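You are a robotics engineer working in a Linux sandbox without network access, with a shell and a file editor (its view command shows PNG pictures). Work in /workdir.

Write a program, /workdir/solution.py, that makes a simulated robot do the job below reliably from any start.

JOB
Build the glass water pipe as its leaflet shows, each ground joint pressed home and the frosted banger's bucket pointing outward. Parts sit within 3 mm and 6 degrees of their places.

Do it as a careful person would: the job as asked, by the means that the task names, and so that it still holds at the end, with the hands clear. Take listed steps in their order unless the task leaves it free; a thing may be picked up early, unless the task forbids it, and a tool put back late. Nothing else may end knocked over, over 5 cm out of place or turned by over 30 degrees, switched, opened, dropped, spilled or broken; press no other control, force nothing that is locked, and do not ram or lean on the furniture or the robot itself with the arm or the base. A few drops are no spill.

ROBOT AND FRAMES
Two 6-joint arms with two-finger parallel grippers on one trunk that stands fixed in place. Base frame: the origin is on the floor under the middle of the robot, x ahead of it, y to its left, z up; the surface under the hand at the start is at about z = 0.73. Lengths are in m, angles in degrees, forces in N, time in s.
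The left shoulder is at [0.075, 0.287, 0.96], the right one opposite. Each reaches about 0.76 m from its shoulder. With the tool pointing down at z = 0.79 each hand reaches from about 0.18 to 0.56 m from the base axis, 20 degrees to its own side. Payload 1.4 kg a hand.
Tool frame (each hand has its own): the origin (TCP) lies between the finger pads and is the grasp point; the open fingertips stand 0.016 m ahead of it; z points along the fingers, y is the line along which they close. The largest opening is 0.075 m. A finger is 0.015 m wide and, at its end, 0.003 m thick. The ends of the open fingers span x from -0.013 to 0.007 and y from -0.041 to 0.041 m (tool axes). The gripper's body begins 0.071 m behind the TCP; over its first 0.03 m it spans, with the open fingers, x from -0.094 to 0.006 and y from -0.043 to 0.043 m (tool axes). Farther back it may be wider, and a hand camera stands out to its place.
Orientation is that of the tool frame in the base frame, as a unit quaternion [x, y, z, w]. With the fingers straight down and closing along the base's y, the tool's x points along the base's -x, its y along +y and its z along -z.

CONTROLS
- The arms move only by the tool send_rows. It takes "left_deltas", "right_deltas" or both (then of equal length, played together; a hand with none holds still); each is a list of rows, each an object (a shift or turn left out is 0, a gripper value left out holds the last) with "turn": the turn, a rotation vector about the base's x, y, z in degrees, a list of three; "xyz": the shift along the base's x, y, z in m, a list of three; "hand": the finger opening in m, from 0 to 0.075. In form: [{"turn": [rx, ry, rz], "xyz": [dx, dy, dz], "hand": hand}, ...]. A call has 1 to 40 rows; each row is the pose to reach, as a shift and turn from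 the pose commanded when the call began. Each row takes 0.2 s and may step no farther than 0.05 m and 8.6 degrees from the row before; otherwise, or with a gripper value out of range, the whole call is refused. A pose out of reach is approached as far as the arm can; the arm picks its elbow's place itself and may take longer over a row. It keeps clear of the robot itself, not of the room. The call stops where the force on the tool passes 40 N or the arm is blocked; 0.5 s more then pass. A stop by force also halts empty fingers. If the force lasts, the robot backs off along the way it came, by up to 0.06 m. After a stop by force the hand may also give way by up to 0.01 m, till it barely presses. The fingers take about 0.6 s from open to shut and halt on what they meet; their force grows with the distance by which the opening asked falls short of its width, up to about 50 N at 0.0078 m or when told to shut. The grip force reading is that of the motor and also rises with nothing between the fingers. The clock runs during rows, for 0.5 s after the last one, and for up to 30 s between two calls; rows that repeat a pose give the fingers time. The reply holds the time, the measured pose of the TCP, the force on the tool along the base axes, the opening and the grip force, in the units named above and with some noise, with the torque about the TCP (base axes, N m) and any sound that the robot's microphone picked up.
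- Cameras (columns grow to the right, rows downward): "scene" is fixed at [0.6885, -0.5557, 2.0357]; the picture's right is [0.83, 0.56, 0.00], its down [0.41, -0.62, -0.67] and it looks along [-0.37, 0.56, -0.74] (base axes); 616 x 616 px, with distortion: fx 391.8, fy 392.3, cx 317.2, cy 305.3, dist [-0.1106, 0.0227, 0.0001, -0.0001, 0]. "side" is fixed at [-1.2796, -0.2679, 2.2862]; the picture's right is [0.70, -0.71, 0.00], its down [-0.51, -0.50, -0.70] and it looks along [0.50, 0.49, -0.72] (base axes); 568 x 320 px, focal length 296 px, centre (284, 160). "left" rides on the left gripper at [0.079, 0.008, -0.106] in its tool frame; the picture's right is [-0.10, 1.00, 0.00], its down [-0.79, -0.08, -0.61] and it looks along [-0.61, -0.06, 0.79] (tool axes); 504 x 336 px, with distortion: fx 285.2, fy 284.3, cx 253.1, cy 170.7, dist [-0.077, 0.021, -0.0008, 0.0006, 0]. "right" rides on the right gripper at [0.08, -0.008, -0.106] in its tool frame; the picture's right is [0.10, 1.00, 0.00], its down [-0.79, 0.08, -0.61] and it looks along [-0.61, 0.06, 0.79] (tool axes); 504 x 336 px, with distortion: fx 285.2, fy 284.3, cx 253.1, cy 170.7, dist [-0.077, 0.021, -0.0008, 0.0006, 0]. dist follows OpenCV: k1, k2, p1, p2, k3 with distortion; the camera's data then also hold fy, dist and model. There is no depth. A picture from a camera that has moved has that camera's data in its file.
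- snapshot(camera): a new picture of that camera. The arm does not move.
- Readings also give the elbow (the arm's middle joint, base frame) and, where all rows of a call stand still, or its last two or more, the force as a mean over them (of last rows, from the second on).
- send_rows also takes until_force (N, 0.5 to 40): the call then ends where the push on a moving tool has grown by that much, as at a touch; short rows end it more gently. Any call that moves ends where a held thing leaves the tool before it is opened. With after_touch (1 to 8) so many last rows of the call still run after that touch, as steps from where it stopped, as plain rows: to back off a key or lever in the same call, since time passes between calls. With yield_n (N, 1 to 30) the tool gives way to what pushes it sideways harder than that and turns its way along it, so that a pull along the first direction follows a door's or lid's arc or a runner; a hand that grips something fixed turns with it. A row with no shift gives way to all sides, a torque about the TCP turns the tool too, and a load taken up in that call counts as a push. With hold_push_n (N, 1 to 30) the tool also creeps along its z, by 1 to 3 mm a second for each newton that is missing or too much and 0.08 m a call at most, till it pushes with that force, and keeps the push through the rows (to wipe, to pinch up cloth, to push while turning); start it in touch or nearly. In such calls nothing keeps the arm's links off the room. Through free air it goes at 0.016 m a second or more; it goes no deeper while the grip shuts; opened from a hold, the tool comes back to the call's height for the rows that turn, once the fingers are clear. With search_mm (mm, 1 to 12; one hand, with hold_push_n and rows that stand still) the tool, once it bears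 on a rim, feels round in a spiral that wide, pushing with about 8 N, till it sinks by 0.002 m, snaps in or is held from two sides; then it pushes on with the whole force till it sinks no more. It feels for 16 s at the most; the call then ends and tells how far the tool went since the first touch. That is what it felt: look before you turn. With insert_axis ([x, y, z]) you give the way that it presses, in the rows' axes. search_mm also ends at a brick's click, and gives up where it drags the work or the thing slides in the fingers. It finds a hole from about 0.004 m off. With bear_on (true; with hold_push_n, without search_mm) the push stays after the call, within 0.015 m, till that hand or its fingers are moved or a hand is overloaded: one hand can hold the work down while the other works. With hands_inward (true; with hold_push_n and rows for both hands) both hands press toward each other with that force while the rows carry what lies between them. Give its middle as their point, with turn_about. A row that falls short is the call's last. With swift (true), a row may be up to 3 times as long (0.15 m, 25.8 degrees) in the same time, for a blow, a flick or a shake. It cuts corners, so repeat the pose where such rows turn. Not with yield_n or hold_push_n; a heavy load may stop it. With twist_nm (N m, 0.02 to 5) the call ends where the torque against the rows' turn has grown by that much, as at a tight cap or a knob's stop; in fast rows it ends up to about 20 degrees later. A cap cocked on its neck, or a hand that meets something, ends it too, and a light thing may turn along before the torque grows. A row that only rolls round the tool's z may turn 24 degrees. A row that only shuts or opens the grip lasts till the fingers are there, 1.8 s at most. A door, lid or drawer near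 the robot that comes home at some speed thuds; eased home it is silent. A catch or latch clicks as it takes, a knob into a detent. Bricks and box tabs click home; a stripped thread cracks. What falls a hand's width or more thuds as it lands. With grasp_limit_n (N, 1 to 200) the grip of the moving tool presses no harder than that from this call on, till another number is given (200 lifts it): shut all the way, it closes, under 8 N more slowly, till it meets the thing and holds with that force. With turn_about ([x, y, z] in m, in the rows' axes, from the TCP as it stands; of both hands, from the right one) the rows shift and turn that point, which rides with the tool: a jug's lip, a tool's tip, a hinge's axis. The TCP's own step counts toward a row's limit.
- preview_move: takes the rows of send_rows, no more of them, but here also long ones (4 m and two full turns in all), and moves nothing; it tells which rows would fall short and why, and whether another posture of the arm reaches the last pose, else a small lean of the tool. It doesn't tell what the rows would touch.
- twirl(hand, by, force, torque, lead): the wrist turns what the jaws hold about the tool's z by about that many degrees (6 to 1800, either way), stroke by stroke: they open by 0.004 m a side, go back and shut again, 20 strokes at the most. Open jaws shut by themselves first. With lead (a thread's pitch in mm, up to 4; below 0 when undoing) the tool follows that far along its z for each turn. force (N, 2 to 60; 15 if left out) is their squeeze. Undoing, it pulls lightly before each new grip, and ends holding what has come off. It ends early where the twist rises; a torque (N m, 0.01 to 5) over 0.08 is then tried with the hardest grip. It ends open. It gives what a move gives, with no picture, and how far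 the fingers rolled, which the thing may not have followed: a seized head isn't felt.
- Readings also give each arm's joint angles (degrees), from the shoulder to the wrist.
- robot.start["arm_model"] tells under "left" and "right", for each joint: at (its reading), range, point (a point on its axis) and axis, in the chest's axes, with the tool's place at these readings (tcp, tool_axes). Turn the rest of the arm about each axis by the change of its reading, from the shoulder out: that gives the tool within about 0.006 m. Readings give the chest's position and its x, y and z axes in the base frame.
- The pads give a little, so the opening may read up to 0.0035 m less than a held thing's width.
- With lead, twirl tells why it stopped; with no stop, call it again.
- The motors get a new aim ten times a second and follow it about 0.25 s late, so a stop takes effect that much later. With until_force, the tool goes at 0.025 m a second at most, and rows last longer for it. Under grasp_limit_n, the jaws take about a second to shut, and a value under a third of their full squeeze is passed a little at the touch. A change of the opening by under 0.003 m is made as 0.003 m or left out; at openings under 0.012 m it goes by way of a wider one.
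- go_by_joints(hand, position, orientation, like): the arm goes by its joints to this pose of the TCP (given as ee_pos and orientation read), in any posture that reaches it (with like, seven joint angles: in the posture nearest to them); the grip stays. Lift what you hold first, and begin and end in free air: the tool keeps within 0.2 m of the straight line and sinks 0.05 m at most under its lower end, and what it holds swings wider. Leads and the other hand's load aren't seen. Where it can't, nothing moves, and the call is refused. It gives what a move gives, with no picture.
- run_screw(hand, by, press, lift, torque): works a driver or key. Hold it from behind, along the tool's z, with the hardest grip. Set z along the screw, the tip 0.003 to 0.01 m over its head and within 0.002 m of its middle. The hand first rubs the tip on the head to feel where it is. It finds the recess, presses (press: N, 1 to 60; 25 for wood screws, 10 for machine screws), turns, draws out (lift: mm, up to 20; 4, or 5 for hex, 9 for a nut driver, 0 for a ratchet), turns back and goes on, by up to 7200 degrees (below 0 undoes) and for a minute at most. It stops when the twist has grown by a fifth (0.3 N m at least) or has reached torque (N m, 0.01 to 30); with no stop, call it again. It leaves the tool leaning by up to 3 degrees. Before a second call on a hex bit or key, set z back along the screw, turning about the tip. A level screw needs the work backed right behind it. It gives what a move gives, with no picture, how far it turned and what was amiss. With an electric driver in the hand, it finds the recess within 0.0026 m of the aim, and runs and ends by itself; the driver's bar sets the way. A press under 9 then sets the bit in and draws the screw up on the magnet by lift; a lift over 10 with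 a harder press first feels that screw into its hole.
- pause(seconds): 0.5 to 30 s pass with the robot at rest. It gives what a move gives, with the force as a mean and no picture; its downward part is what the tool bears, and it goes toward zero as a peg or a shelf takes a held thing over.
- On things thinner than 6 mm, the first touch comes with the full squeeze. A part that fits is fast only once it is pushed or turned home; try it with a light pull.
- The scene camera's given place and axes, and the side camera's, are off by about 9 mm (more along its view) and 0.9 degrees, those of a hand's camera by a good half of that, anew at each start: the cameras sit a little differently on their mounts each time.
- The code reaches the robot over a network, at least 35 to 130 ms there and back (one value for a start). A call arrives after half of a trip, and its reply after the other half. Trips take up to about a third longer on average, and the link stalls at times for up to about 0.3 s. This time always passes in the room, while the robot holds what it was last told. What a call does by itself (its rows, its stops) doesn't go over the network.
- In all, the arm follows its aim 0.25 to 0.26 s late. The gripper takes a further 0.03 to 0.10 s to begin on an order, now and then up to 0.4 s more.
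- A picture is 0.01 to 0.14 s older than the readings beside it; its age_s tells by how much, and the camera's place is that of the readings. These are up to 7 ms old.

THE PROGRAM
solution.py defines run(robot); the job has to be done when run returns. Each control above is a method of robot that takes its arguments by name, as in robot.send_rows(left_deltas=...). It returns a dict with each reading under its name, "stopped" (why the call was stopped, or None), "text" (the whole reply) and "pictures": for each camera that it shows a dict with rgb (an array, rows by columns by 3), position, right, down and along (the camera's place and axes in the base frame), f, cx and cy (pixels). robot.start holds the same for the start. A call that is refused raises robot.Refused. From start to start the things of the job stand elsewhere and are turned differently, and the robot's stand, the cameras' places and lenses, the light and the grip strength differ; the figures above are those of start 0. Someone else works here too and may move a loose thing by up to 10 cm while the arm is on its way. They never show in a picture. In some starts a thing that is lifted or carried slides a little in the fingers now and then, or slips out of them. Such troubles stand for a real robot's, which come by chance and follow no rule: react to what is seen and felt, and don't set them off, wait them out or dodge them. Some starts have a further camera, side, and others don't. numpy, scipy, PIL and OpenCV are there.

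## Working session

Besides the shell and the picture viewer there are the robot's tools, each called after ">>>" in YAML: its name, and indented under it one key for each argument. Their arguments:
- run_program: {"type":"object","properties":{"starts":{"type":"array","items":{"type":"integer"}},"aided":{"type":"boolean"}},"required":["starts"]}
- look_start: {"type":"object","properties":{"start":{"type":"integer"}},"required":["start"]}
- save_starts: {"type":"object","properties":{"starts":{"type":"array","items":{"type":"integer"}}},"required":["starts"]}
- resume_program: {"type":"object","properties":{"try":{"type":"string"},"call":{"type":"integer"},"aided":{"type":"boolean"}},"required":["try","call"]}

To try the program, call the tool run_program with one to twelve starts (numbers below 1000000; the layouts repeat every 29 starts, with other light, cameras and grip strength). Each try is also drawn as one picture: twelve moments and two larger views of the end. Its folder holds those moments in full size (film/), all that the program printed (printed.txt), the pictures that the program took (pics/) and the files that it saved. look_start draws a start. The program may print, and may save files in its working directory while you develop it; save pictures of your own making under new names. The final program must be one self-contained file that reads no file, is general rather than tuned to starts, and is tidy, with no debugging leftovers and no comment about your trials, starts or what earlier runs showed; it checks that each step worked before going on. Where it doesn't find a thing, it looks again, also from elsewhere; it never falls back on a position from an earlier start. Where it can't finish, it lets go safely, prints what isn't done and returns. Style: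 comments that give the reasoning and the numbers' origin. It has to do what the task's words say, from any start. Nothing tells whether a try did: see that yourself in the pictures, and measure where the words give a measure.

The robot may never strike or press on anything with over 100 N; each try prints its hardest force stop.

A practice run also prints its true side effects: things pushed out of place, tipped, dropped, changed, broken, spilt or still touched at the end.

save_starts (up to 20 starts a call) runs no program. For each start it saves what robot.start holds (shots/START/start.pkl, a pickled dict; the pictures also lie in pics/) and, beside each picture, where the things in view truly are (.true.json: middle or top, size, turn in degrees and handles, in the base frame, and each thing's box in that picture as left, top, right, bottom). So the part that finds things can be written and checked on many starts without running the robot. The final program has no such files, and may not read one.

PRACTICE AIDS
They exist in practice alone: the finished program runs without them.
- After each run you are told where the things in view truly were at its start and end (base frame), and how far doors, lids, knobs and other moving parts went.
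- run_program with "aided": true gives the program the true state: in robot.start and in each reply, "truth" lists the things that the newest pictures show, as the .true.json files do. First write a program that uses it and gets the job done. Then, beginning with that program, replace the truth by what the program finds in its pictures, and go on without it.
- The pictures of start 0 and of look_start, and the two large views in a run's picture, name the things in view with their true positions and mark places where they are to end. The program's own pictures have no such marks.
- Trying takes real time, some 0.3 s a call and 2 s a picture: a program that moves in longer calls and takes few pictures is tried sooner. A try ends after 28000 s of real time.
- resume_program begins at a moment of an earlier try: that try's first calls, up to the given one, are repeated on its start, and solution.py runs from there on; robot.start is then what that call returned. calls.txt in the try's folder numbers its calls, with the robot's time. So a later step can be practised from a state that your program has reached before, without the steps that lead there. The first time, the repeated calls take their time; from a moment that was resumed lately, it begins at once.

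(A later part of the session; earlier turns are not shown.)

```bash
cd /workdir && sed -i 's/segment=lambda rgb:None/segment=lambda rgb:np.zeros((15,1,1),"f")/' devload.py && cat export.py train.py unet.py && ./mk.sh devtask.py && wc solution.py
```

```text
import sys,pickle,lzma,base64,textwrap,numpy as np
P=pickle.load(open(sys.argv[1],'rb'));q=float(sys.argv[2]) if len(sys.argv)>2 else .05
names=[k for k,v in P.items() if v.ndim==4];shapes=[(P[k].shape[0],*P[k].shape[2:]) for k in names];fl=[];ints=[]
for k in names:
    v=P[k];st=q*np.sqrt((v**2).mean())*(.3 if k in('in','out','mix') else 1);st=max(st,abs(v).max()/127);ints.append(np.round(v/st).astype('i1').ravel());fl+=[st,*P[k+'b']]
blob=base64.b85encode(lzma.compress(np.concatenate(ints).tobytes()+np.array(fl,'<f2').tobytes(),filters=[dict(id=lzma.FILTER_LZMA2,preset=9,lc=0,pb=0,nice_len=273)])).decode()
open('src/90_network.py','w').write('''# ----------------------------------------------------------------------------- the network

# Kernel width, inputs and outputs of each layer, in the order in which segment uses them.
LAYERS = %s


@functools.cache
def network():
    """Kernel and bias of each layer. WEIGHTS holds all kernels as bytes, then each layer's scale and bias."""
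    packed = lzma.decompress(base64.b85decode("".join(WEIGHTS.split())))
    ends = np.cumsum([width * width * inputs * outputs for width, inputs, outputs in LAYERS])
    kernels = np.split(np.frombuffer(packed[:ends[-1]], np.int8), ends)
    extras = np.split(np.frombuffer(packed[ends[-1]:], "<f2").astype(np.float32), np.cumsum([1 + size[2] for size in LAYERS]))
    return [(kernel.reshape(size[0], *size) * extra[0], extra[1:]) for size, kernel, extra in zip(LAYERS, kernels, extras)]


# Fitted to hand-camera pictures of the kit in which the shapes above, at their poses, gave each pixel's look.
WEIGHTS = """
%s
"""
'''%('\n          '.join(textwrap.wrap(str(shapes).replace(', ',',~').replace('),~','), '),108)).replace('~',' '),'\n'.join(blob[i:i+120] for i in range(0,len(blob),120))))
print(len(blob))
import os;os.environ['OMP_NUM_THREADS']=os.environ['OPENBLAS_NUM_THREADS']='1'
import sys,glob,time,pickle,argparse,multiprocessing as mp
from unet import *
cv2.setNumThreads(1)
ap=argparse.ArgumentParser();ap.add_argument('out');ap.add_argument('--init');ap.add_argument('--minutes',type=float,default=30);ap.add_argument('--lr',type=float,default=.012)
ap.add_argument('--procs',type=int,default=1);ap.add_argument('--widths',default='16,24,32,32');ap.add_argument('--val',default='start41');ap.add_argument('--batch',type=int,default=8);ap.add_argument('--quant',type=float,default=0);ap.add_argument('--wd',type=float,default=.02)
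A=ap.parse_args();S=160
files=sorted(glob.glob('lab/*.png'));val=[f for f in files if any(v in f for v in A.val.split(','))];files=[f for f in files if f not in val]
CW=np.array([1,1,1,1.5,3,2,2,2,2,2,3,2,3,3,2.5],F)
def index(f):
    im=cv2.imread(f,-1);l=im[::4,::4,3];out={}
    for c in range(1,15):
        yx=np.argwhere(l==c)
        if len(yx)>3: out[c]=(yx[np.random.default_rng(0).integers(len(yx),size=16)]*4).astype('i2'),len(yx)
    return white_of(im[...,:3]),out
key=str([(f,os.path.getmtime(f)) for f in files]);cache='/tmp/train_cache.npy'
if not os.path.exists(cache+'.pkl') or pickle.load(open(cache+'.pkl','rb'))[0]!=key:
    M=np.lib.format.open_memmap(cache,'w+','u1',(len(files),336,504,4))
    for k,f in enumerate(files): M[k]=cv2.imread(f,-1)
    M.flush();del M;pickle.dump((key,[index(f) for f in files]),open(cache+'.pkl','wb'))
IDX=pickle.load(open(cache+'.pkl','rb'))[1];M=np.load(cache,mmap_mode='r')
byclass={c:np.array([k for k,(_,o) in enumerate(IDX) if c in o]) for c in range(1,15)}
bycum={c:np.cumsum([min(IDX[k][1][c][1],300)**.5 for k in ks]) for c,ks in byclass.items()}
PC=np.array([2.2,.7,.8,1,5,1,1.3,.6,.6,1,1.3,1,1,1.2,1]);PC/=PC.sum()
EYE=np.r_[np.eye(15,dtype=F),np.zeros((241,15),F)]
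def targets(l):
    t=EYE[l[::2,::2]]+EYE[l[1::2,::2]];t+=EYE[l[::2,1::2]];t+=EYE[l[1::2,1::2]];t*=F(.25)
    bad=(l==255);h=np.ascontiguousarray(l[::2,::2]);k=np.ones((3,3),'u1');edge=cv2.dilate(np.where(h==255,0,h).astype('u1'),k)!=cv2.erode(h,k);edge&=h!=255
    w=cv2.dilate(t@CW,k)*(1+2*edge)*~(bad[::2,::2]|bad[1::2,::2]|bad[::2,1::2]|bad[1::2,1::2]);return t,w.astype(F)
def crop(rng,NOISE):
    c=rng.choice(15,p=PC)
    if c==0: k=rng.integers(len(M));ctr=rng.uniform((40,40),(464,296))
    else: k=byclass[c][np.searchsorted(bycum[c],rng.random()*bycum[c][-1])];ctr=IDX[k][1][c][0][rng.integers(16)][::-1]+rng.normal(size=2)*25
    ctr=np.clip(ctr,(55,55),(449,281));a=rng.normal()*.25 if rng.random()<.75 else rng.uniform(-3.2,3.2);sc=np.exp(rng.uniform(-.3,.25))
    R=sc*np.array([[np.cos(a),-np.sin(a)],[np.sin(a),np.cos(a)]])*(rng.choice((-1,1)),1);T=np.c_[R,ctr-R@(S/2,S/2)];src=np.asarray(M[k])
    im=cv2.warpAffine(src,T,(S,S),flags=cv2.INTER_CUBIC|cv2.WARP_INVERSE_MAP,borderMode=cv2.BORDER_REPLICATE)[...,:3].astype(F)
    ll=cv2.warpAffine(np.ascontiguousarray(src[...,3]),T,(S,S),flags=cv2.INTER_NEAREST|cv2.WARP_INVERSE_MAP,borderValue=255)
    inside=cv2.warpAffine(np.ones((336,504),'u1'),T,(S,S),flags=cv2.INTER_NEAREST|cv2.WARP_INVERSE_MAP)
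    r=rng.random()
    if r<.25: im=cv2.GaussianBlur(im,(0,0),rng.uniform(.4,.9))
    elif r<.45: im=im+F(rng.uniform(0,1))*(im-cv2.GaussianBlur(im,(0,0),1))
    sat=np.exp(rng.normal()*.1);C=(np.eye(3)*sat+(1-sat)/3)*np.exp(rng.normal(size=3)*.035+np.array([1,0,-1])*rng.normal()*.04)
    im=im@C.astype(F);o=rng.integers(256,size=2);im+=NOISE[o[0]:o[0]+S,o[1]:o[1]+S]*F(rng.random()**2*5)
    white=IDX[k][0]*np.exp(rng.normal()*.13);im=(np.maximum(im,0)/F(white))**F(np.exp(rng.normal()*.08))
    return prepare(im,1)*inside[...,None],*targets(ll)
def quantised(P,q):
    Q={}
    for k,v in P.items():
        st=q*np.sqrt((v**2).mean())*(.3 if k in('in','out','mix') else 1) if v.ndim==4 else 0;Q[k]=(np.round(v/st)*st).astype(F) if st else v
    return Q
def gradient(P,rng,NOISE):
    net=Net(quantised(P,A.quant) if A.quant else P);L=0
    for _ in range(A.batch):
        x,t,w=crop(rng,NOISE);p=softmax(net.forward(x[None]))[0]
        L+=-((t*np.log(p+1e-7))@np.ones(15,F)*w).mean()/A.batch;p-=t;p*=(w/F(w.size))[...,None];net.backward(p[None])
    return net.G,L
def validate(P):
    I=np.zeros(15);U=np.zeros(15);L=0
    for f in val[::max(1,len(val)//40)]:
        im=cv2.imread(f,-1);p=infer(P,im[...,:3]);t,w=targets(im[...,3]);m=w>0;I+=np.minimum(p,t)[m].sum(0);U+=np.maximum(p,t)[m].sum(0)
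    return ' '.join('%.0f'%x for x in 1000*I/(U+1e-9))
def polar(G):
    X=G/(np.linalg.norm(G)+1e-9);tr=X.shape[0]>X.shape[1];X=X.T if tr else X
    for _ in range(5): B=X@X.T;X=3.4445*X+(-4.775*B+2.0315*B@B)@X
    return X.T if tr else X
def worker(conn,seed):
    rng=np.random.default_rng(seed);N=noise(rng)
    while True: conn.send(gradient(conn.recv(),rng,N))
def noise(rng): return (rng.normal(size=(256+S,256+S,3))*.6+rng.normal(size=(256+S,256+S,1))*.8).astype(F)
rng=np.random.default_rng(int(time.time()));N=noise(rng);P=pickle.load(open(A.init,'rb')) if A.init else init(rng,tuple(map(int,A.widths.split(','))))
print('params',sum(v.size for v in P.values()),'pictures',len(files),len(val),flush=True);conns=[]
for k in range(A.procs-1): a,b=mp.Pipe();mp.Process(target=worker,args=(b,rng.integers(1e9)),daemon=True).start();conns.append(a)
m={k:np.zeros_like(v) for k,v in P.items()};v2={k:np.zeros_like(v) for k,v in P.items()};t0=time.time();step=0;Ls=[];nxt=.02
while (u:=(time.time()-t0)/60/A.minutes)<1:
    for c in conns: c.send(P)
    G,L=gradient(P,rng,N)
    for c in conns:
        g,l=c.recv();L=(L+l)/2
        for k in G: G[k]+=g[k]
    step+=1;Ls.append(L);lr=A.lr*min(1,step/100)*min(1,(1-u)/.75+.01);nrm=np.sqrt(sum((g**2).sum() for g in G.values()));avg=nrm if step==1 else .98*avg+.02*min(nrm,2*avg)
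    for k in P:
        g=G[k]*F(min(1,1.5*avg/nrm));m[k]=F(.9)*m[k]+F(.1)*g
        if g.ndim==4 and k!='out': P[k]*=F(1-lr*A.wd);P[k]-=(lr*polar((.9*m[k]+.1*g).reshape(-1,g.shape[-1])).reshape(g.shape)).astype(F)
        else: v2[k]=F(.99)*v2[k]+F(.01)*g*g;P[k]-=(lr*.2*m[k]/(np.sqrt(v2[k]/(1-.99**step))+1e-8)).astype(F)
    if u>nxt: nxt+=.1;print('%.2f'%u,step,'loss %.4f'%np.mean(Ls),validate(quantised(P,A.quant) if A.quant else P),flush=True);Ls=[];pickle.dump(P,open(A.out+'.part','wb'))
pickle.dump(P,open(A.out,'wb'));print('end',step,validate(quantised(P,A.quant) if A.quant else P))
"""tiny U-Net with hand-written backprop (development)"""
import numpy as np,cv2
F=np.float32
WIDTHS=(16,24,32,32);CLASSES=15
def shapes(W=WIDTHS):
    S=[('in',3,12,W[0]),('e0',3,W[0],W[0])]
    for k in range(1,len(W)): S+=[('d%d'%k,1,4*W[k-1],W[k]),('e%d'%k,3,W[k],W[k])]
    S+=[('mid',3,W[-1],W[-1])]
    for k in range(len(W)-2,-1,-1): S+=[('u%d'%k,1,W[k+1],4*W[k]),('r%d'%k,3,W[k],W[k])]
    return S+[('mix',1,W[0],2*W[0]),('out',1,2*W[0],CLASSES)]
def init(rng,W=WIDTHS):
    P={}
    for n,k,c,d in shapes(W):
        g=.5 if n[0] in 'eru' or n=='mid' else .3 if n=='out' else 1
        P[n]=(rng.normal(size=(k,k,c,d))*g*np.sqrt(2/(k*k*c))).astype(F);P[n+'b']=np.zeros(d,F)
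    return P
def fold(x):
    n,h,w,c=x.shape;return x.reshape(n,h//2,2,w//2,2*c).transpose(0,1,3,2,4).reshape(n,h//2,w//2,4*c)
def unfold(x):
    n,h,w,c=x.shape;return x.reshape(n,h,w,2,c//2).transpose(0,1,3,2,4).reshape(n,2*h,2*w,c//4)
from numpy.lib.stride_tricks import as_strided
def cols(x):
    n,h,w,c=x.shape;p=np.zeros((n,h+2,w+2,c),F);p[:,1:-1,1:-1]=x
    return np.ascontiguousarray(as_strided(p,(n,h+2,w,3*c),p.strides))
def conv3(X,W):
    n,h2,w,c3=X.shape;X=X.reshape(n,-1,c3);W=W.reshape(3,c3,-1);m=(h2-2)*w
    y=X[:,:m]@W[0];y+=X[:,w:m+w]@W[1];y+=X[:,2*w:]@W[2]
    return y.reshape(n,h2-2,w,-1)
class Net:
    def __init__(s,P): s.P=P;s.G={k:np.zeros_like(v) for k,v in P.items()};s.depth=sum(k[0]=='d' and k[-1]!='b' for k in P)
    def conv(s,n,x):
        W=s.P[n]
        if len(W)==1: s.c[n]=x;y=(x.reshape(-1,x.shape[-1])@W[0,0]).reshape(x.shape[:3]+(-1,))
        else: X=s.c[n]=cols(x);y=conv3(X,W)
        y+=s.P[n+'b'];return y
    def back(s,n,g,need=True):
        W=s.P[n];X=s.c[n];G=g.reshape(-1,g.shape[-1]);s.G[n+'b']+=np.ones(len(G),F)@G
        if len(W)==1: s.G[n][0,0]+=X.reshape(len(G),-1).T@G;return (G@W[0,0].T).reshape(X.shape)
        N,h,w,d=g.shape;Xf=X.reshape(N,-1,X.shape[-1]);gf=g.reshape(N,-1,d)
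        for k in range(3): s.G[n][k]+=(Xf[:,k*w:(k+h)*w].transpose(0,2,1)@gf).sum(0).reshape(3,-1,d)
        if need: return conv3(cols(g),np.ascontiguousarray(W[::-1,::-1].transpose(0,1,3,2)))
    def relu(s,n,y): np.maximum(y,0,out=y);s.a[n]=y;return y
    def res(s,n,x): y=s.conv(n,x);y+=x;return s.relu(n,y)
    def resb(s,n,g): g*=s.a[n]>0;o=s.back(n,g);o+=g;return o
    def forward(s,x):
        s.c={};s.a={};x=s.res('e0',s.relu('in',s.conv('in',fold(x))));skips=[]
        for k in range(1,s.depth+1): skips.append(x);x=s.res('e%d'%k,s.relu('d%d'%k,s.conv('d%d'%k,fold(x))))
        x=s.res('mid',x)
        for k in range(s.depth-1,-1,-1): y=unfold(s.conv('u%d'%k,x));y+=skips[k];x=s.res('r%d'%k,s.relu('u%d'%k,y))
        return s.conv('out',s.relu('mix',s.conv('mix',x)))
    def backward(s,g):
        g=s.back('out',g);g*=s.a['mix']>0;g=s.back('mix',g);sk=[]
        for k in range(s.depth): g=s.resb('r%d'%k,g);g*=s.a['u%d'%k]>0;sk.append(g);g=s.back('u%d'%k,fold(g))
        g=s.resb('mid',g)
        for k in range(s.depth,0,-1): g=s.resb('e%d'%k,g);g*=s.a['d%d'%k]>0;g=unfold(s.back('d%d'%k,g));g+=sk[k-1]
        g=s.resb('e0',g);g*=s.a['in']>0;s.back('in',g,False)
MIX=np.array([[1,1,1],[4,0,-4],[-3,6,-3]],F).T
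def white_of(rgb): return np.percentile(rgb[::4,::4].mean(2),85)
def prepare(rgb,white): return (np.sqrt(np.maximum(rgb,0)/F(white)+F(.02))-F(.7))@MIX
def softmax(z): z=z-z.max(-1,keepdims=True);np.exp(z,out=z);z/=z.sum(-1,keepdims=True);return z
def infer(P,rgb):
    x=np.pad(prepare(rgb.astype(F),white_of(rgb)),((0,-rgb.shape[0]%32),(0,-rgb.shape[1]%32),(0,0)))
    return softmax(Net(P).forward(x[None].astype(F))[0,:rgb.shape[0]//2,:rgb.shape[1]//2])
  2511  13128 176823 solution.py
```

>>> run_program:
  starts: [2,3,10,17]
  aided: true

```text
start 2: the program ran to its end; ended at 1057 s after 710 calls; force stops 1, the hardest at 50 N; side effects: pipe blue on the floor; picture: runs/016_start2/film.png
truly, at the start (base frame, m): honeycomb diffuser middle [0.443, 0.205, 0.757], turned -108.0 degrees; honeycomb diffuser middle [0.483, -0.364, 0.757], turned -95.0 degrees; long downstem middle [0.561, 0.168, 0.774], turned -108.0 degrees; reclaim catcher middle [0.619, -0.24, 0.771], turned -95.0 degrees; blue chamber middle [0.606, -0.375, 0.778], turned -95.0 degrees; small ash catcher middle [0.582, 0.233, 0.777], turned -108.0 degrees; frosted banger middle [0.555, -0.259, 0.765], turned -95.0 degrees; short downstem middle [0.502, 0.187, 0.766], turned -108.0 degrees; green chamber middle [0.602, 0.298, 0.778], turned -108.0 degrees; round bowl middle [0.523, 0.252, 0.762], turned -107.0 degrees; straight mouthpiece middle [0.612, -0.308, 0.787], turned -95.0 degrees; first bamboo rack middle [0.523, 0.252, 0.744], turned -108.0 degrees; second bamboo rack middle [0.551, -0.302, 0.744], turned -95.0 degrees
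truly, at the end (base frame, m): honeycomb diffuser middle [0.531, -0.067, 0.81], turned -160.0 degrees; honeycomb diffuser middle [0.483, -0.363, 0.757], turned -96.0 degrees; banger liner middle [0.497, -0.228, 0.752], turned -96.0 degrees; bubble cap middle [0.451, -0.162, 0.742], turned -85.0 degrees; bowl lid middle [0.463, 0.271, 0.764], turned -108.0 degrees; long downstem middle [0.533, 0.014, 0.793], turned 131.0 degrees; reclaim catcher middle [0.529, -0.146, 0.821], turned -69.0 degrees; blue chamber middle [0.014, -0.3, 0.023], turned 175.0 degrees; small ash catcher middle [0.533, 0.014, 0.852], turned -135.0 degrees; frosted banger middle [0.529, -0.171, 0.861], turned -91.0 degrees; short downstem middle [0.502, 0.187, 0.766], turned -108.0 degrees; green chamber middle [0.602, 0.298, 0.778], turned -108.0 degrees; round bowl middle [0.522, 0.252, 0.762], turned -108.0 degrees; straight mouthpiece middle [0.614, -0.308, 0.787], turned -97.0 degrees; second bamboo rack middle [0.551, -0.302, 0.744], turned -96.0 degrees; first bamboo rack middle [0.522, 0.252, 0.744], turned -108.0 degrees
183 long downstem: it has not gone home
377 blue chamber: it has not gone home
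437 frosted banger: it has not gone home
527 blue chamber: blue chamber not found
630 blue chamber: blue chamber not found
668 blue chamber: blue chamber not found
706 blue chamber: blue chamber not found
710 left ['blue chamber', 'second diffuser', 'banger liner', 'short downstem', 'green chamber', 'bubble cap', 'round bowl', 'bowl lid', 'straight mouthpiece'] clock 1056 cpu 173 real 1633 pics 272

start 3: the program ran to its end; ended at 1194 s after 848 calls; force stops 1, the hardest at 40 N; side effects: none; picture: runs/016_start3/film.png
truly, at the start (base frame, m): honeycomb diffuser middle [0.377, 0.239, 0.757], turned -77.0 degrees; honeycomb diffuser middle [0.384, -0.273, 0.757], turned -97.0 degrees; banger liner middle [0.399, -0.138, 0.752], turned -97.0 degrees; bubble cap middle [0.391, -0.206, 0.771], turned -97.0 degrees; bowl lid middle [0.361, 0.305, 0.764], turned -77.0 degrees; long downstem middle [0.497, 0.268, 0.774], turned -77.0 degrees; reclaim catcher middle [0.523, -0.153, 0.771], turned -97.0 degrees; small ash catcher middle [0.482, 0.334, 0.777], turned -77.0 degrees; frosted banger middle [0.458, -0.17, 0.765], turned -97.0 degrees; short downstem middle [0.437, 0.253, 0.766], turned -77.0 degrees; green chamber middle [0.466, 0.4, 0.778], turned -77.0 degrees; round bowl middle [0.421, 0.32, 0.762], turned -77.0 degrees; straight mouthpiece middle [0.515, -0.22, 0.787], turned -97.0 degrees; first bamboo rack middle [0.421, 0.32, 0.744], turned -77.0 degrees; pipe base middle [0.448, 0.07, 0.772], turned -90.0 degrees; second bamboo rack middle [0.453, -0.213, 0.744], turned -97.0 degrees
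truly, at the end (base frame, m): honeycomb diffuser middle [0.498, 0.129, 0.747], turned -73.0 degrees; banger liner middle [0.448, -0.053, 0.881], turned -99.0 degrees; bubble cap middle [0.382, -0.185, 0.771], turned -90.0 degrees; bowl lid middle [0.361, 0.305, 0.764], turned -77.0 degrees; long downstem middle [0.448, 0.15, 0.793], turned -98.0 degrees; reclaim catcher middle [0.448, -0.01, 0.821], turned -69.0 degrees; blue chamber middle [0.448, 0.07, 0.835], turned -59.0 degrees; small ash catcher middle [0.448, 0.15, 0.852], turned -102.0 degrees; frosted banger middle [0.448, -0.034, 0.861], turned -90.0 degrees; short downstem middle [0.448, 0.15, 0.884], turned -85.0 degrees; green chamber middle [0.466, 0.4, 0.778], turned -77.0 degrees; round bowl middle [0.421, 0.32, 0.762], turned -77.0 degrees; straight mouthpiece middle [0.487, -0.139, 0.778], turned -158.0 degrees; first bamboo rack middle [0.421, 0.32, 0.744], turned -77.0 degrees; second bamboo rack middle [0.444, -0.184, 0.744], turned -90.0 degrees; pipe base middle [0.448, 0.07, 0.772], turned -90.0 degrees
91 reclaim catcher: the fingers did not close on it as planned
190 blue chamber: it is not where it was
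442 second diffuser: it has not gone home
491 banger liner: it has not gone home
578 second diffuser: second diffuser not found
616 banger liner: banger liner not found
654 second diffuser: second diffuser not found
692 banger liner: banger liner not found
730 second diffuser: second diffuser not found
768 banger liner: banger liner not found
806 second diffuser: second diffuser not found
844 banger liner: banger liner not found
848 left ['second diffuser', 'banger liner', 'green chamber', 'bubble cap', 'round bowl', 'bowl lid', 'straight mouthpiece'] clock 1193 cpu 258 real 1971 pics 349

start 10: the program ran to its end; ended at 623 s after 463 calls; force stops 0; side effects: none; picture: runs/016_start10/film.png
truly, at the start (base frame, m): honeycomb diffuser middle [0.422, 0.194, 0.757], turned -85.0 degrees; honeycomb diffuser middle [0.451, -0.303, 0.757], turned -88.0 degrees; banger liner middle [0.445, -0.167, 0.752], turned -88.0 degrees; bubble cap middle [0.448, -0.235, 0.771], turned -88.0 degrees; bowl lid middle [0.416, 0.261, 0.764], turned -85.0 degrees; long downstem middle [0.546, 0.205, 0.774], turned -85.0 degrees; reclaim catcher middle [0.569, -0.162, 0.771], turned -88.0 degrees; blue chamber middle [0.575, -0.298, 0.778], turned -88.0 degrees; small ash catcher middle [0.539, 0.273, 0.777], turned -85.0 degrees; frosted banger middle [0.508, -0.19, 0.765], turned -88.0 degrees; short downstem middle [0.484, 0.199, 0.766], turned -85.0 degrees; green chamber middle [0.533, 0.34, 0.778], turned -85.0 degrees; round bowl middle [0.478, 0.267, 0.762], turned -85.0 degrees; straight mouthpiece middle [0.572, -0.23, 0.787], turned -88.0 degrees; first bamboo rack middle [0.478, 0.267, 0.744], turned -85.0 degrees; second bamboo rack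 middle [0.51, -0.233, 0.744], turned -88.0 degrees
truly, at the end (base frame, m): honeycomb diffuser middle [0.312, 0.158, 0.753], turned -101.0 degrees; honeycomb diffuser middle [0.456, -0.278, 0.757], turned -78.0 degrees; banger liner middle [0.427, -0.144, 0.752], turned -77.0 degrees; bubble cap middle [0.442, -0.211, 0.771], turned -78.0 degrees; bowl lid middle [0.416, 0.261, 0.764], turned -85.0 degrees; long downstem middle [0.502, 0.103, 0.793], turned -102.0 degrees; reclaim catcher middle [0.5, -0.057, 0.821], turned -58.0 degrees; blue chamber middle [0.576, -0.25, 0.778], turned -77.0 degrees; small ash catcher middle [0.539, 0.273, 0.777], turned -85.0 degrees; frosted banger middle [0.493, -0.155, 0.765], turned -77.0 degrees; short downstem middle [0.484, 0.199, 0.766], turned -85.0 degrees; green chamber middle [0.533, 0.34, 0.778], turned -85.0 degrees; round bowl middle [0.478, 0.267, 0.762], turned -85.0 degrees; straight mouthpiece middle [0.563, -0.184, 0.787], turned -71.0 degrees; second bamboo rack middle [0.502, -0.197, 0.744], turned -77.0 degrees; first bamboo rack middle [0.478, 0.267, 0.744], turned -85.0 degrees
75 first diffuser: it has not gone home
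95 reclaim catcher: the fingers did not close on it as planned
182 first diffuser: first diffuser not found
203 reclaim catcher: the fingers did not close on it as planned
242 first diffuser: first diffuser not found
385 first diffuser: first diffuser not found
459 first diffuser: first diffuser not found
463 left ['first diffuser', 'blue chamber', 'frosted banger', 'small ash catcher', 'second diffuser', 'banger liner', 'short downstem', 'green chamber', 'bubble cap', 'round bowl', 'bowl lid', 'straight mouthpiece'] clock 622 cpu 115 real 953 pics 185

start 17: the program ran to its end; ended at 388 s after 315 calls; force stops 0; side effects: none; picture: runs/016_start17/film.png
truly, at the start (base frame, m): honeycomb diffuser middle [0.314, 0.262, 0.757], turned -87.0 degrees; honeycomb diffuser middle [0.352, -0.302, 0.757], turned -85.0 degrees; banger liner middle [0.34, -0.166, 0.752], turned -85.0 degrees; bubble cap middle [0.346, -0.234, 0.771], turned -85.0 degrees; bowl lid middle [0.31, 0.33, 0.764], turned -87.0 degrees; long downstem middle [0.437, 0.269, 0.774], turned -87.0 degrees; reclaim catcher middle [0.464, -0.156, 0.771], turned -85.0 degrees; blue chamber middle [0.475, -0.291, 0.778], turned -85.0 degrees; small ash catcher middle [0.433, 0.337, 0.777], turned -87.0 degrees; frosted banger middle [0.404, -0.186, 0.765], turned -85.0 degrees; short downstem middle [0.375, 0.266, 0.766], turned -87.0 degrees; green chamber middle [0.43, 0.405, 0.778], turned -87.0 degrees; round bowl middle [0.372, 0.333, 0.762], turned -87.0 degrees; straight mouthpiece middle [0.47, -0.223, 0.787], turned -85.0 degrees; pipe base middle [0.398, 0.02, 0.772], turned -90.0 degrees; second bamboo rack middle [0.408, -0.229, 0.744], turned -85.0 degrees
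truly, at the end (base frame, m): honeycomb diffuser middle [0.198, 0.222, 0.753], turned -117.0 degrees; honeycomb diffuser middle [0.352, -0.302, 0.757], turned -85.0 degrees; banger liner middle [0.34, -0.166, 0.752], turned -85.0 degrees; bubble cap middle [0.346, -0.234, 0.771], turned -85.0 degrees; bowl lid middle [0.31, 0.33, 0.764], turned -87.0 degrees; long downstem middle [0.398, 0.1, 0.793], turned -106.0 degrees; reclaim catcher middle [0.398, -0.06, 0.821], turned -39.0 degrees; blue chamber middle [0.475, -0.291, 0.778], turned -85.0 degrees; small ash catcher middle [0.433, 0.337, 0.777], turned -87.0 degrees; frosted banger middle [0.404, -0.186, 0.765], turned -85.0 degrees; short downstem middle [0.375, 0.266, 0.766], turned -87.0 degrees; green chamber middle [0.43, 0.405, 0.778], turned -87.0 degrees; round bowl middle [0.372, 0.333, 0.762], turned -87.0 degrees; straight mouthpiece middle [0.47, -0.223, 0.787], turned -85.0 degrees; first bamboo rack middle [0.372, 0.333, 0.744], turned -87.0 degrees; second bamboo rack middle [0.408, -0.229, 0.744], turned -85.0 degrees
59 first diffuser: it has not gone home
197 first diffuser: first diffuser not found
235 first diffuser: first diffuser not found
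273 first diffuser: first diffuser not found
311 first diffuser: first diffuser not found
315 left ['first diffuser', 'blue chamber', 'frosted banger', 'small ash catcher', 'second diffuser', 'banger liner', 'short downstem', 'green chamber', 'bubble cap', 'round bowl', 'bowl lid', 'straight mouthpiece'] clock 387 cpu 61 real 596 pics 132
```

```bash
cd /workdir && tail -3 net/v0.log && sed -n 1,110p runs/016_start17/log.txt
```

```text
0.82 19160 loss 0.3229 974 917 966 741 816 937 902 936 904 918 768 922 916 825 844
0.92 21421 loss 0.2966 983 930 965 825 856 935 922 938 916 920 778 924 921 874 751
end 23247 985 941 968 838 860 944 932 949 926 922 788 928 926 885 840
   0    0.0   survey 
   4    4.9     look l+r 0.2s
   4    4.9   find base True 0.2s 
   4    4.9   find left rack True 0.1s [4.5 -3.5 -0.2 -0.3]
   4    4.9   find right rack True 0.1s [0.6 1.5 -0.2 -0.4]
   8   10.5     look l+r 0.2s
  12   13.4     look l+r 0.2s
  12   13.4   find leaflet True 0.4s 
  12   13.4 ===== first diffuser on left rack
  12   13.4   plan 1.6s left seat merit 4.45 grip [-0.5 0.2 51.0] w 12 pick yaw -15 pitch 4 put yaw -45 pitch 4
  12   13.4   take first diffuser
  14   18.1     look l 0.2s ag 0.82 err/left rack[1.3 -0.5 0.1] tilt true 0 est 0.4
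  19   23.5     look l 0.2s ag 0.84 err/left rack[1.0 -0.2 0.1] tilt true 0 est 0.4
  22   25.2     look l 0.2s ag 0.75 err/left rack[1.0 -0.1 0.1] tilt true 0 est 0.4
  25   27.0     look l 0.2s ag 0.81 err/left rack[0.9 -0.1 0.1] tilt true 0 est 0.4
  28   30.3       play l 2 F [-0.4 -0.   0.1] op 11.4 
  30   32.0     look l 0.2s ag 0.56 err[-10.2 2.8 0.2] tilt true 0 est 1.1 inhand [1.8 -0.3 28.1]
  32   35.5     look l 0.2s ag 0.54 err[-10.1 7.1 3.1 1.2] tilt true 11 est 9.6 inhand [-1.4 -0.7 31.9]
  32   35.5     confirm first diffuser True 0.54
  33   39.1   enter first diffuser
  35   39.1     look l+r 0.3s ag 0.42 err[-10.5 8.7 3.4 1.1] tilt true 11 est 9.7 inhand [-1.8 -0.7 32.4]
  35   39.1     confirm first diffuser False 0.42
  35   39.1     confirm base True 0.65
  40   44.0     look l+r 0.3s ag 0.07 err[-10.2 6.3 4.2] tilt true 2 est 0.1 inhand [-1.8 -0.7 32.4]
  40   44.0     confirm first diffuser False 0.07
  40   44.0     confirm base True 0.69
  45   48.6     look l+r 0.3s ag 0.48 err[-8.5 3.7 -0.0] tilt true 2 est 1.2 inhand [0.1 -0.5 28.6]
  45   48.6     confirm first diffuser True 0.48
  45   48.6     confirm base True 0.68
  50   55.3     look l+r 0.3s ag 0.00 err[-9.4 3.4 -0.3] tilt true 3 est 1.2 inhand [0.1 -0.5 28.7]
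  50   55.3     confirm first diffuser False 0.00
  50   55.3   press_home first diffuser
  53   59.0   -> press_home False
  55   59.0     look l+r 0.3s ag 0.00 err[-8.9 3.6 0.5] tilt true 3 est 1.4 inhand [0.0 -0.5 28.7]
  55   59.0     confirm first diffuser False 0.00
  55   59.0   let_go left
  56   61.4       play l 2 F [0.4 0.1 0.5] op 30.4 
  57   62.4       play l 10 F [ 0.  -0.4 -2.1] op 30.4 stopped in row 3 (left hand): the arm was blocked (arm near the robot's body); the commanded pose is now the measured one
  59   62.4     look l+r 0.3s ag 0.00 left [0.0 0.0 0.0] pag 0.35
  59   62.4     confirm first diffuser False 0.00
  59   62.4 PRINT first diffuser: it has not gone home
  59   62.4   recover first diffuser
  61   71.9 ===== reclaim catcher on right rack
  61   71.9   plan 3.1s right seat merit 4.89 grip [0.0 -0.0 65.0] w 22 pick yaw -6 pitch 14 put yaw 39 pitch 15
  61   71.9   take reclaim catcher
  63   78.3     look r 0.2s ag 0.92 err/right rack[-0.9 0.4 0.0] tilt true 0 est 0.4
  66   80.9     look r 0.1s ag 0.88 err/right rack[-0.9 0.3 -0.0] tilt true 0 est 0.4
  69   82.7     look r 0.1s ag 0.87 err/right rack[-0.9 0.2 -0.1] tilt true 0 est 0.3
  72   84.4     look r 0.1s ag 0.89 err/right rack[-0.9 0.2 -0.1] tilt true 0 est 0.3
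  73   86.1       play r 2 F [-0.3 -0.2  0.3] op 20.9 
  75   87.7     look r 0.1s ag 0.85 err[-5.8 7.9 -0.1] tilt true 1 est 0.8 inhand [8.0 0.0 30.5]
  77   90.5     look r 0.1s ag 0.68 err/base[-0.7 0.4 -0.5] tilt true 1 est 0.7 left [2.8 -1.2 48.8] pag 0.82 inhand [7.4 0.1 30.6]
  77   90.5     confirm reclaim catcher True 0.68
  78   94.4   enter reclaim catcher
  80   94.4     look l+r 0.3s ag 0.74 err/base[0.2 1.1 -0.8] tilt true 1 est 0.5 left [1.3 -2.2 49.1] pag 0.81 inhand [8.0 0.1 30.4]
  85   97.3     look l+r 0.3s ag 0.68 err/base[0.6 0.6 -0.7] tilt true 1 est 0.1 left [-0.9 1.4 30.4] pag 0.82 inhand [8.2 0.2 30.2]
  85   97.3     confirm reclaim catcher True 0.68
  90  100.5     look l+r 0.3s ag 0.71 err/base[0.2 -0.0 -0.8] tilt true 1 est 0.2 left [-1.5 1.0 24.5] pag 0.83 inhand [8.1 0.2 30.3]
  93  104.2       play r 6 F [-0.3  0.   0.6] op 20.9 
  94  105.5       play r 4 F [-0.3  0.   0.3] op 20.9 
  96  105.5     look l+r 0.3s ag 0.77 err/base[-0.0 -0.1 -0.6] tilt true 1 est 0.3 left [0.8 1.2 11.3] pag 0.83 inhand [8.0 0.3 30.3]
  96  105.5   press_home reclaim catcher
  97  107.5       play r 5 F [0.6 0.7 0.7] op 20.9 
  98  109.1       play r 5 F [-0.   0.5  4.3] op 20.9 
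  99  110.7       play r 5 F [-1.8 -1.   6.9] op 20.9 
 100  112.2       play r 5 F [ 0.2  0.2 11.9] op 20.9 
 101  113.8       play r 5 F [-0.8 -0.7 14.7] op 20.9 heard: snap
 102  114.9   -> press_home True
 104  114.9     look l+r 0.3s ag 0.68 err/base[0.6 -0.4 -0.3] tilt true 0 est 0.7 left [0.2 0.7 0.6] pag 0.80 inhand [8.0 0.3 30.7]
 104  114.9     confirm reclaim catcher True 0.68
 104  114.9   let_go right
 105  117.0       play r 2 F [ 0.  -0.  -0.1] op 39.9 
 108  118.6     look l+r 0.3s ag 0.79 err/base[0.4 0.2 -0.0] tilt true 0 est 0.2 left [0.1 -0.1 0.3] pag 0.83
 109  122.2 ===== long downstem on left rack
 109  122.2   plan 2.0s left seat merit 4.94 grip [-0.0 -0.0 79.0] w 23 pick yaw -5 pitch 15 put yaw -25 pitch 15
 109  122.2   take long downstem
 111  126.4     look l 0.1s ag 0.92 err/left rack[-0.2 1.4 0.2] tilt true 0 est 0.2
 115  129.8     look l 0.1s ag 0.93 err/left rack[-0.2 1.4 0.2] tilt true 0 est 0.1
 118  131.6     look l 0.1s ag 0.94 err/left rack[-0.2 1.4 0.2] tilt true 0 est 0.1
 121  133.3     look l 0.1s ag 0.94 err/left rack[-0.2 1.4 0.2] tilt true 0 est 0.1
 124  136.5       play l 2 F [-1.2 -0.2 -0.1] op 22.8 
 126  138.1     look l 0.2s ag 0.86 err[-10.4 3.6 0.5] tilt true 1 est 0.4 inhand [9.6 -0.5 38.6]
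 129  144.5     look l 0.2s ag 0.47 err/base[-2.2 0.5 -0.1] tilt true 1 est 0.2 left [0.6 0.4 86.9] pag 0.83 inhand [9.2 -0.5 38.6]
 129  144.5     confirm long downstem True 0.68
 130  148.7   enter long downstem
 132  148.7     look l+r 0.3s ag 0.66 err/base[-5.1 1.8 -0.2] tilt true 1 est 6.7 left [7.6 -2.7 87.0] pag 0.82 inhand [6.2 -0.4 39.1]
 132  148.7     confirm long downstem True 0.66
 137  152.2     look l+r 0.3s ag 0.45 err/base[-4.7 1.2 0.6 5.8] tilt true 7 est 0.4 left [0.1 -0.1 68.6] pag 0.83 inhand [6.4 -0.4 39.0]
 137  152.2     confirm long downstem True 0.56
 142  155.5     look l+r 0.3s ag 0.57 err/base[-1.3 -0.2 -0.8] tilt true 1 est 0.9 left [-0.5 0.9 59.7] pag 0.84 inhand [10.3 0.2 37.8]
 142  155.5     confirm long downstem True 0.57
 145  159.6       play l 6 F [ 0.2 -0.3  1. ] op 22.8 
 146  161.2       play l 5 F [ 0.1 -0.1  0.7] op 22.8 
 148  161.2     look l+r 0.3s ag 0.70 err/base[-1.6 -1.0 -0.4] tilt true 2 est 0.9 left [2.5 0.1 46.6] pag 0.80 inhand [10.3 0.4 37.5]
 148  161.2   press_home long downstem
 149  164.6       play l 12 F [-0.2 -0.3  0.8] op 22.8 
 150  166.1       play l 5 F [-0.2 -0.4  4.2] op 22.8 
 151  167.7       play l 5 F [-1.4  0.4  6.8] op 22.8 
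 152  169.2       play l 5 F [-1.  -0.2 11.1] op 22.8 
 153  170.8       play l 5 F [-0.  -0.9 15.8] op 22.8 heard: snap
 154  171.9   -> press_home True
 156  171.9     look l+r 0.3s ag 0.48 err/base[-1.2 -0.3 0.0] tilt true 1 est 0.4 left [0.4 0.5 -0.2] pag 0.78 inhand [11.0 0.4 37.9]
 156  171.9     confirm long downstem True 0.48
 156  171.9   let_go left
 157  174.0       play l 2 F [ 0.2 -0.2  0. ] op 41.8 
 160  175.6     look l+r 0.4s ag 0.68 err/base[-1.0 -0.2 0.1] tilt true 0 est 0.3 left [0.0 0.0 -0.3] pag 0.81
 160  175.6     confirm long downstem True 0.68
 161  180.4 ===== first diffuser on base
 161  180.4   examine first diffuser
 163  182.4     look l 0.2s ag 0.00
```

```bash
cd /workdir && python3 export.py net/v0.pkl && (OMP_NUM_THREADS=1 python3 loose1.py data/01[45]* 2>&1 | tail -50)
```

```text
73220
014_start1.pkl long downstem 48 7 like 0.89 ag 0.95 [-0.7 -0.   0.5  0.5] low -0.6
014_start1.pkl small ash catcher 48 4 like 0.71 ag 0.55 [ 0.2 -0.1  0.1  0. ] low -1.1
014_start1.pkl round bowl 48 3 like 0.80 ag 0.66 [ 0.2  0.2 -0.1  0.1] low -1.3
014_start5.pkl long downstem 46 7 like 0.76 ag 0.72 [ 0.  -0.2  0.3 -0.1] low -0.6
014_start5.pkl short downstem 46 3 like 0.90 ag 0.94 [ 0.4 -0.3 -0.   0.3] low 0.3
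014_start5.pkl frosted banger 46 7 like 0.79 ag 0.67 [0.1 0.3 0.1 0.4 0.1] low -0.4
015_start29.pkl reclaim catcher 44 7 like 0.90 ag 0.92 [ 0.2  0.8 -0.2 -0.1] low 0.2
015_start33.pkl short downstem 49 7 like 0.87 ag 0.95 [ 1.6 -0.1  0.2 -0.2] low 0.2
015_start35.pkl small ash catcher 48 7 like 0.80 ag 0.40 [-0.   0.   0.2  0.1] low -1.2
015_start36.pkl long downstem 45 7 like 0.85 ag 0.82 [-0.2 -0.5  0.5  0.3] low -0.7
015_start36.pkl short downstem 45 7 like 0.88 ag 0.89 [ 0.3 -0.6  0.3 -0. ] low -0.8
015_start40.pkl long downstem 47 4 like 0.87 ag 0.61 [ 0.3 -0.  -0.1] low -0.3
015_start40.pkl short downstem 47 2 like 0.84 ag 0.87 [ 0.2 -0.2  0.4 -0.1] low 0.1
015_start41.pkl short downstem 49 7 like 0.92 ag 0.96 [-0.   0.6  0.1  0.3] low 0.1
015_start42.pkl long downstem 46 7 like 0.84 ag 0.83 [ 0.9 -0.6 -0. ] low -0.2
015_start43.pkl reclaim catcher 16 7 like 0.86 ag 0.91 [-0.1  0.6  0.4 -0. ] low -0.4
015_start43.pkl reclaim catcher 31 5 like 0.83 ag 0.71 [0.  0.1 0.2 0.1] low -1.3
015_start43.pkl frosted banger 47 7 like 0.86 ag 0.76 [ 0.4 -0.2  0.1  0.2  0.1] low -0.2
015_start44.pkl long downstem 49 7 like 0.90 ag 0.95 [ 0.2 -0.2 -0.3  0.2] low 0.1
015_start44.pkl reclaim catcher 49 7 like 0.91 ag 0.93 [ 1.1  0.5 -0.2 -0.1] low 0.2
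015_start44.pkl banger liner 49 7 like 0.35 ag 0.05 [ 0.  0. -0. -0.] low -1.1
015_start48.pkl reclaim catcher 45 7 like 0.92 ag 0.89 [ 0.1 -0.1  0.1  0. ] low -0.1
015_start50.pkl short downstem 48 7 like 0.87 ag 0.95 [-0.7  0.5  0.4 -0. ] low 0.1
015_start51.pkl long downstem 47 6 like 0.86 ag 0.85 [ 0.5 -0.6 -0.1] low -0.2
015_start51.pkl short downstem 47 7 like 0.90 ag 0.93 [ 0.7 -0.8  0.2  0.1] low 0.2
```

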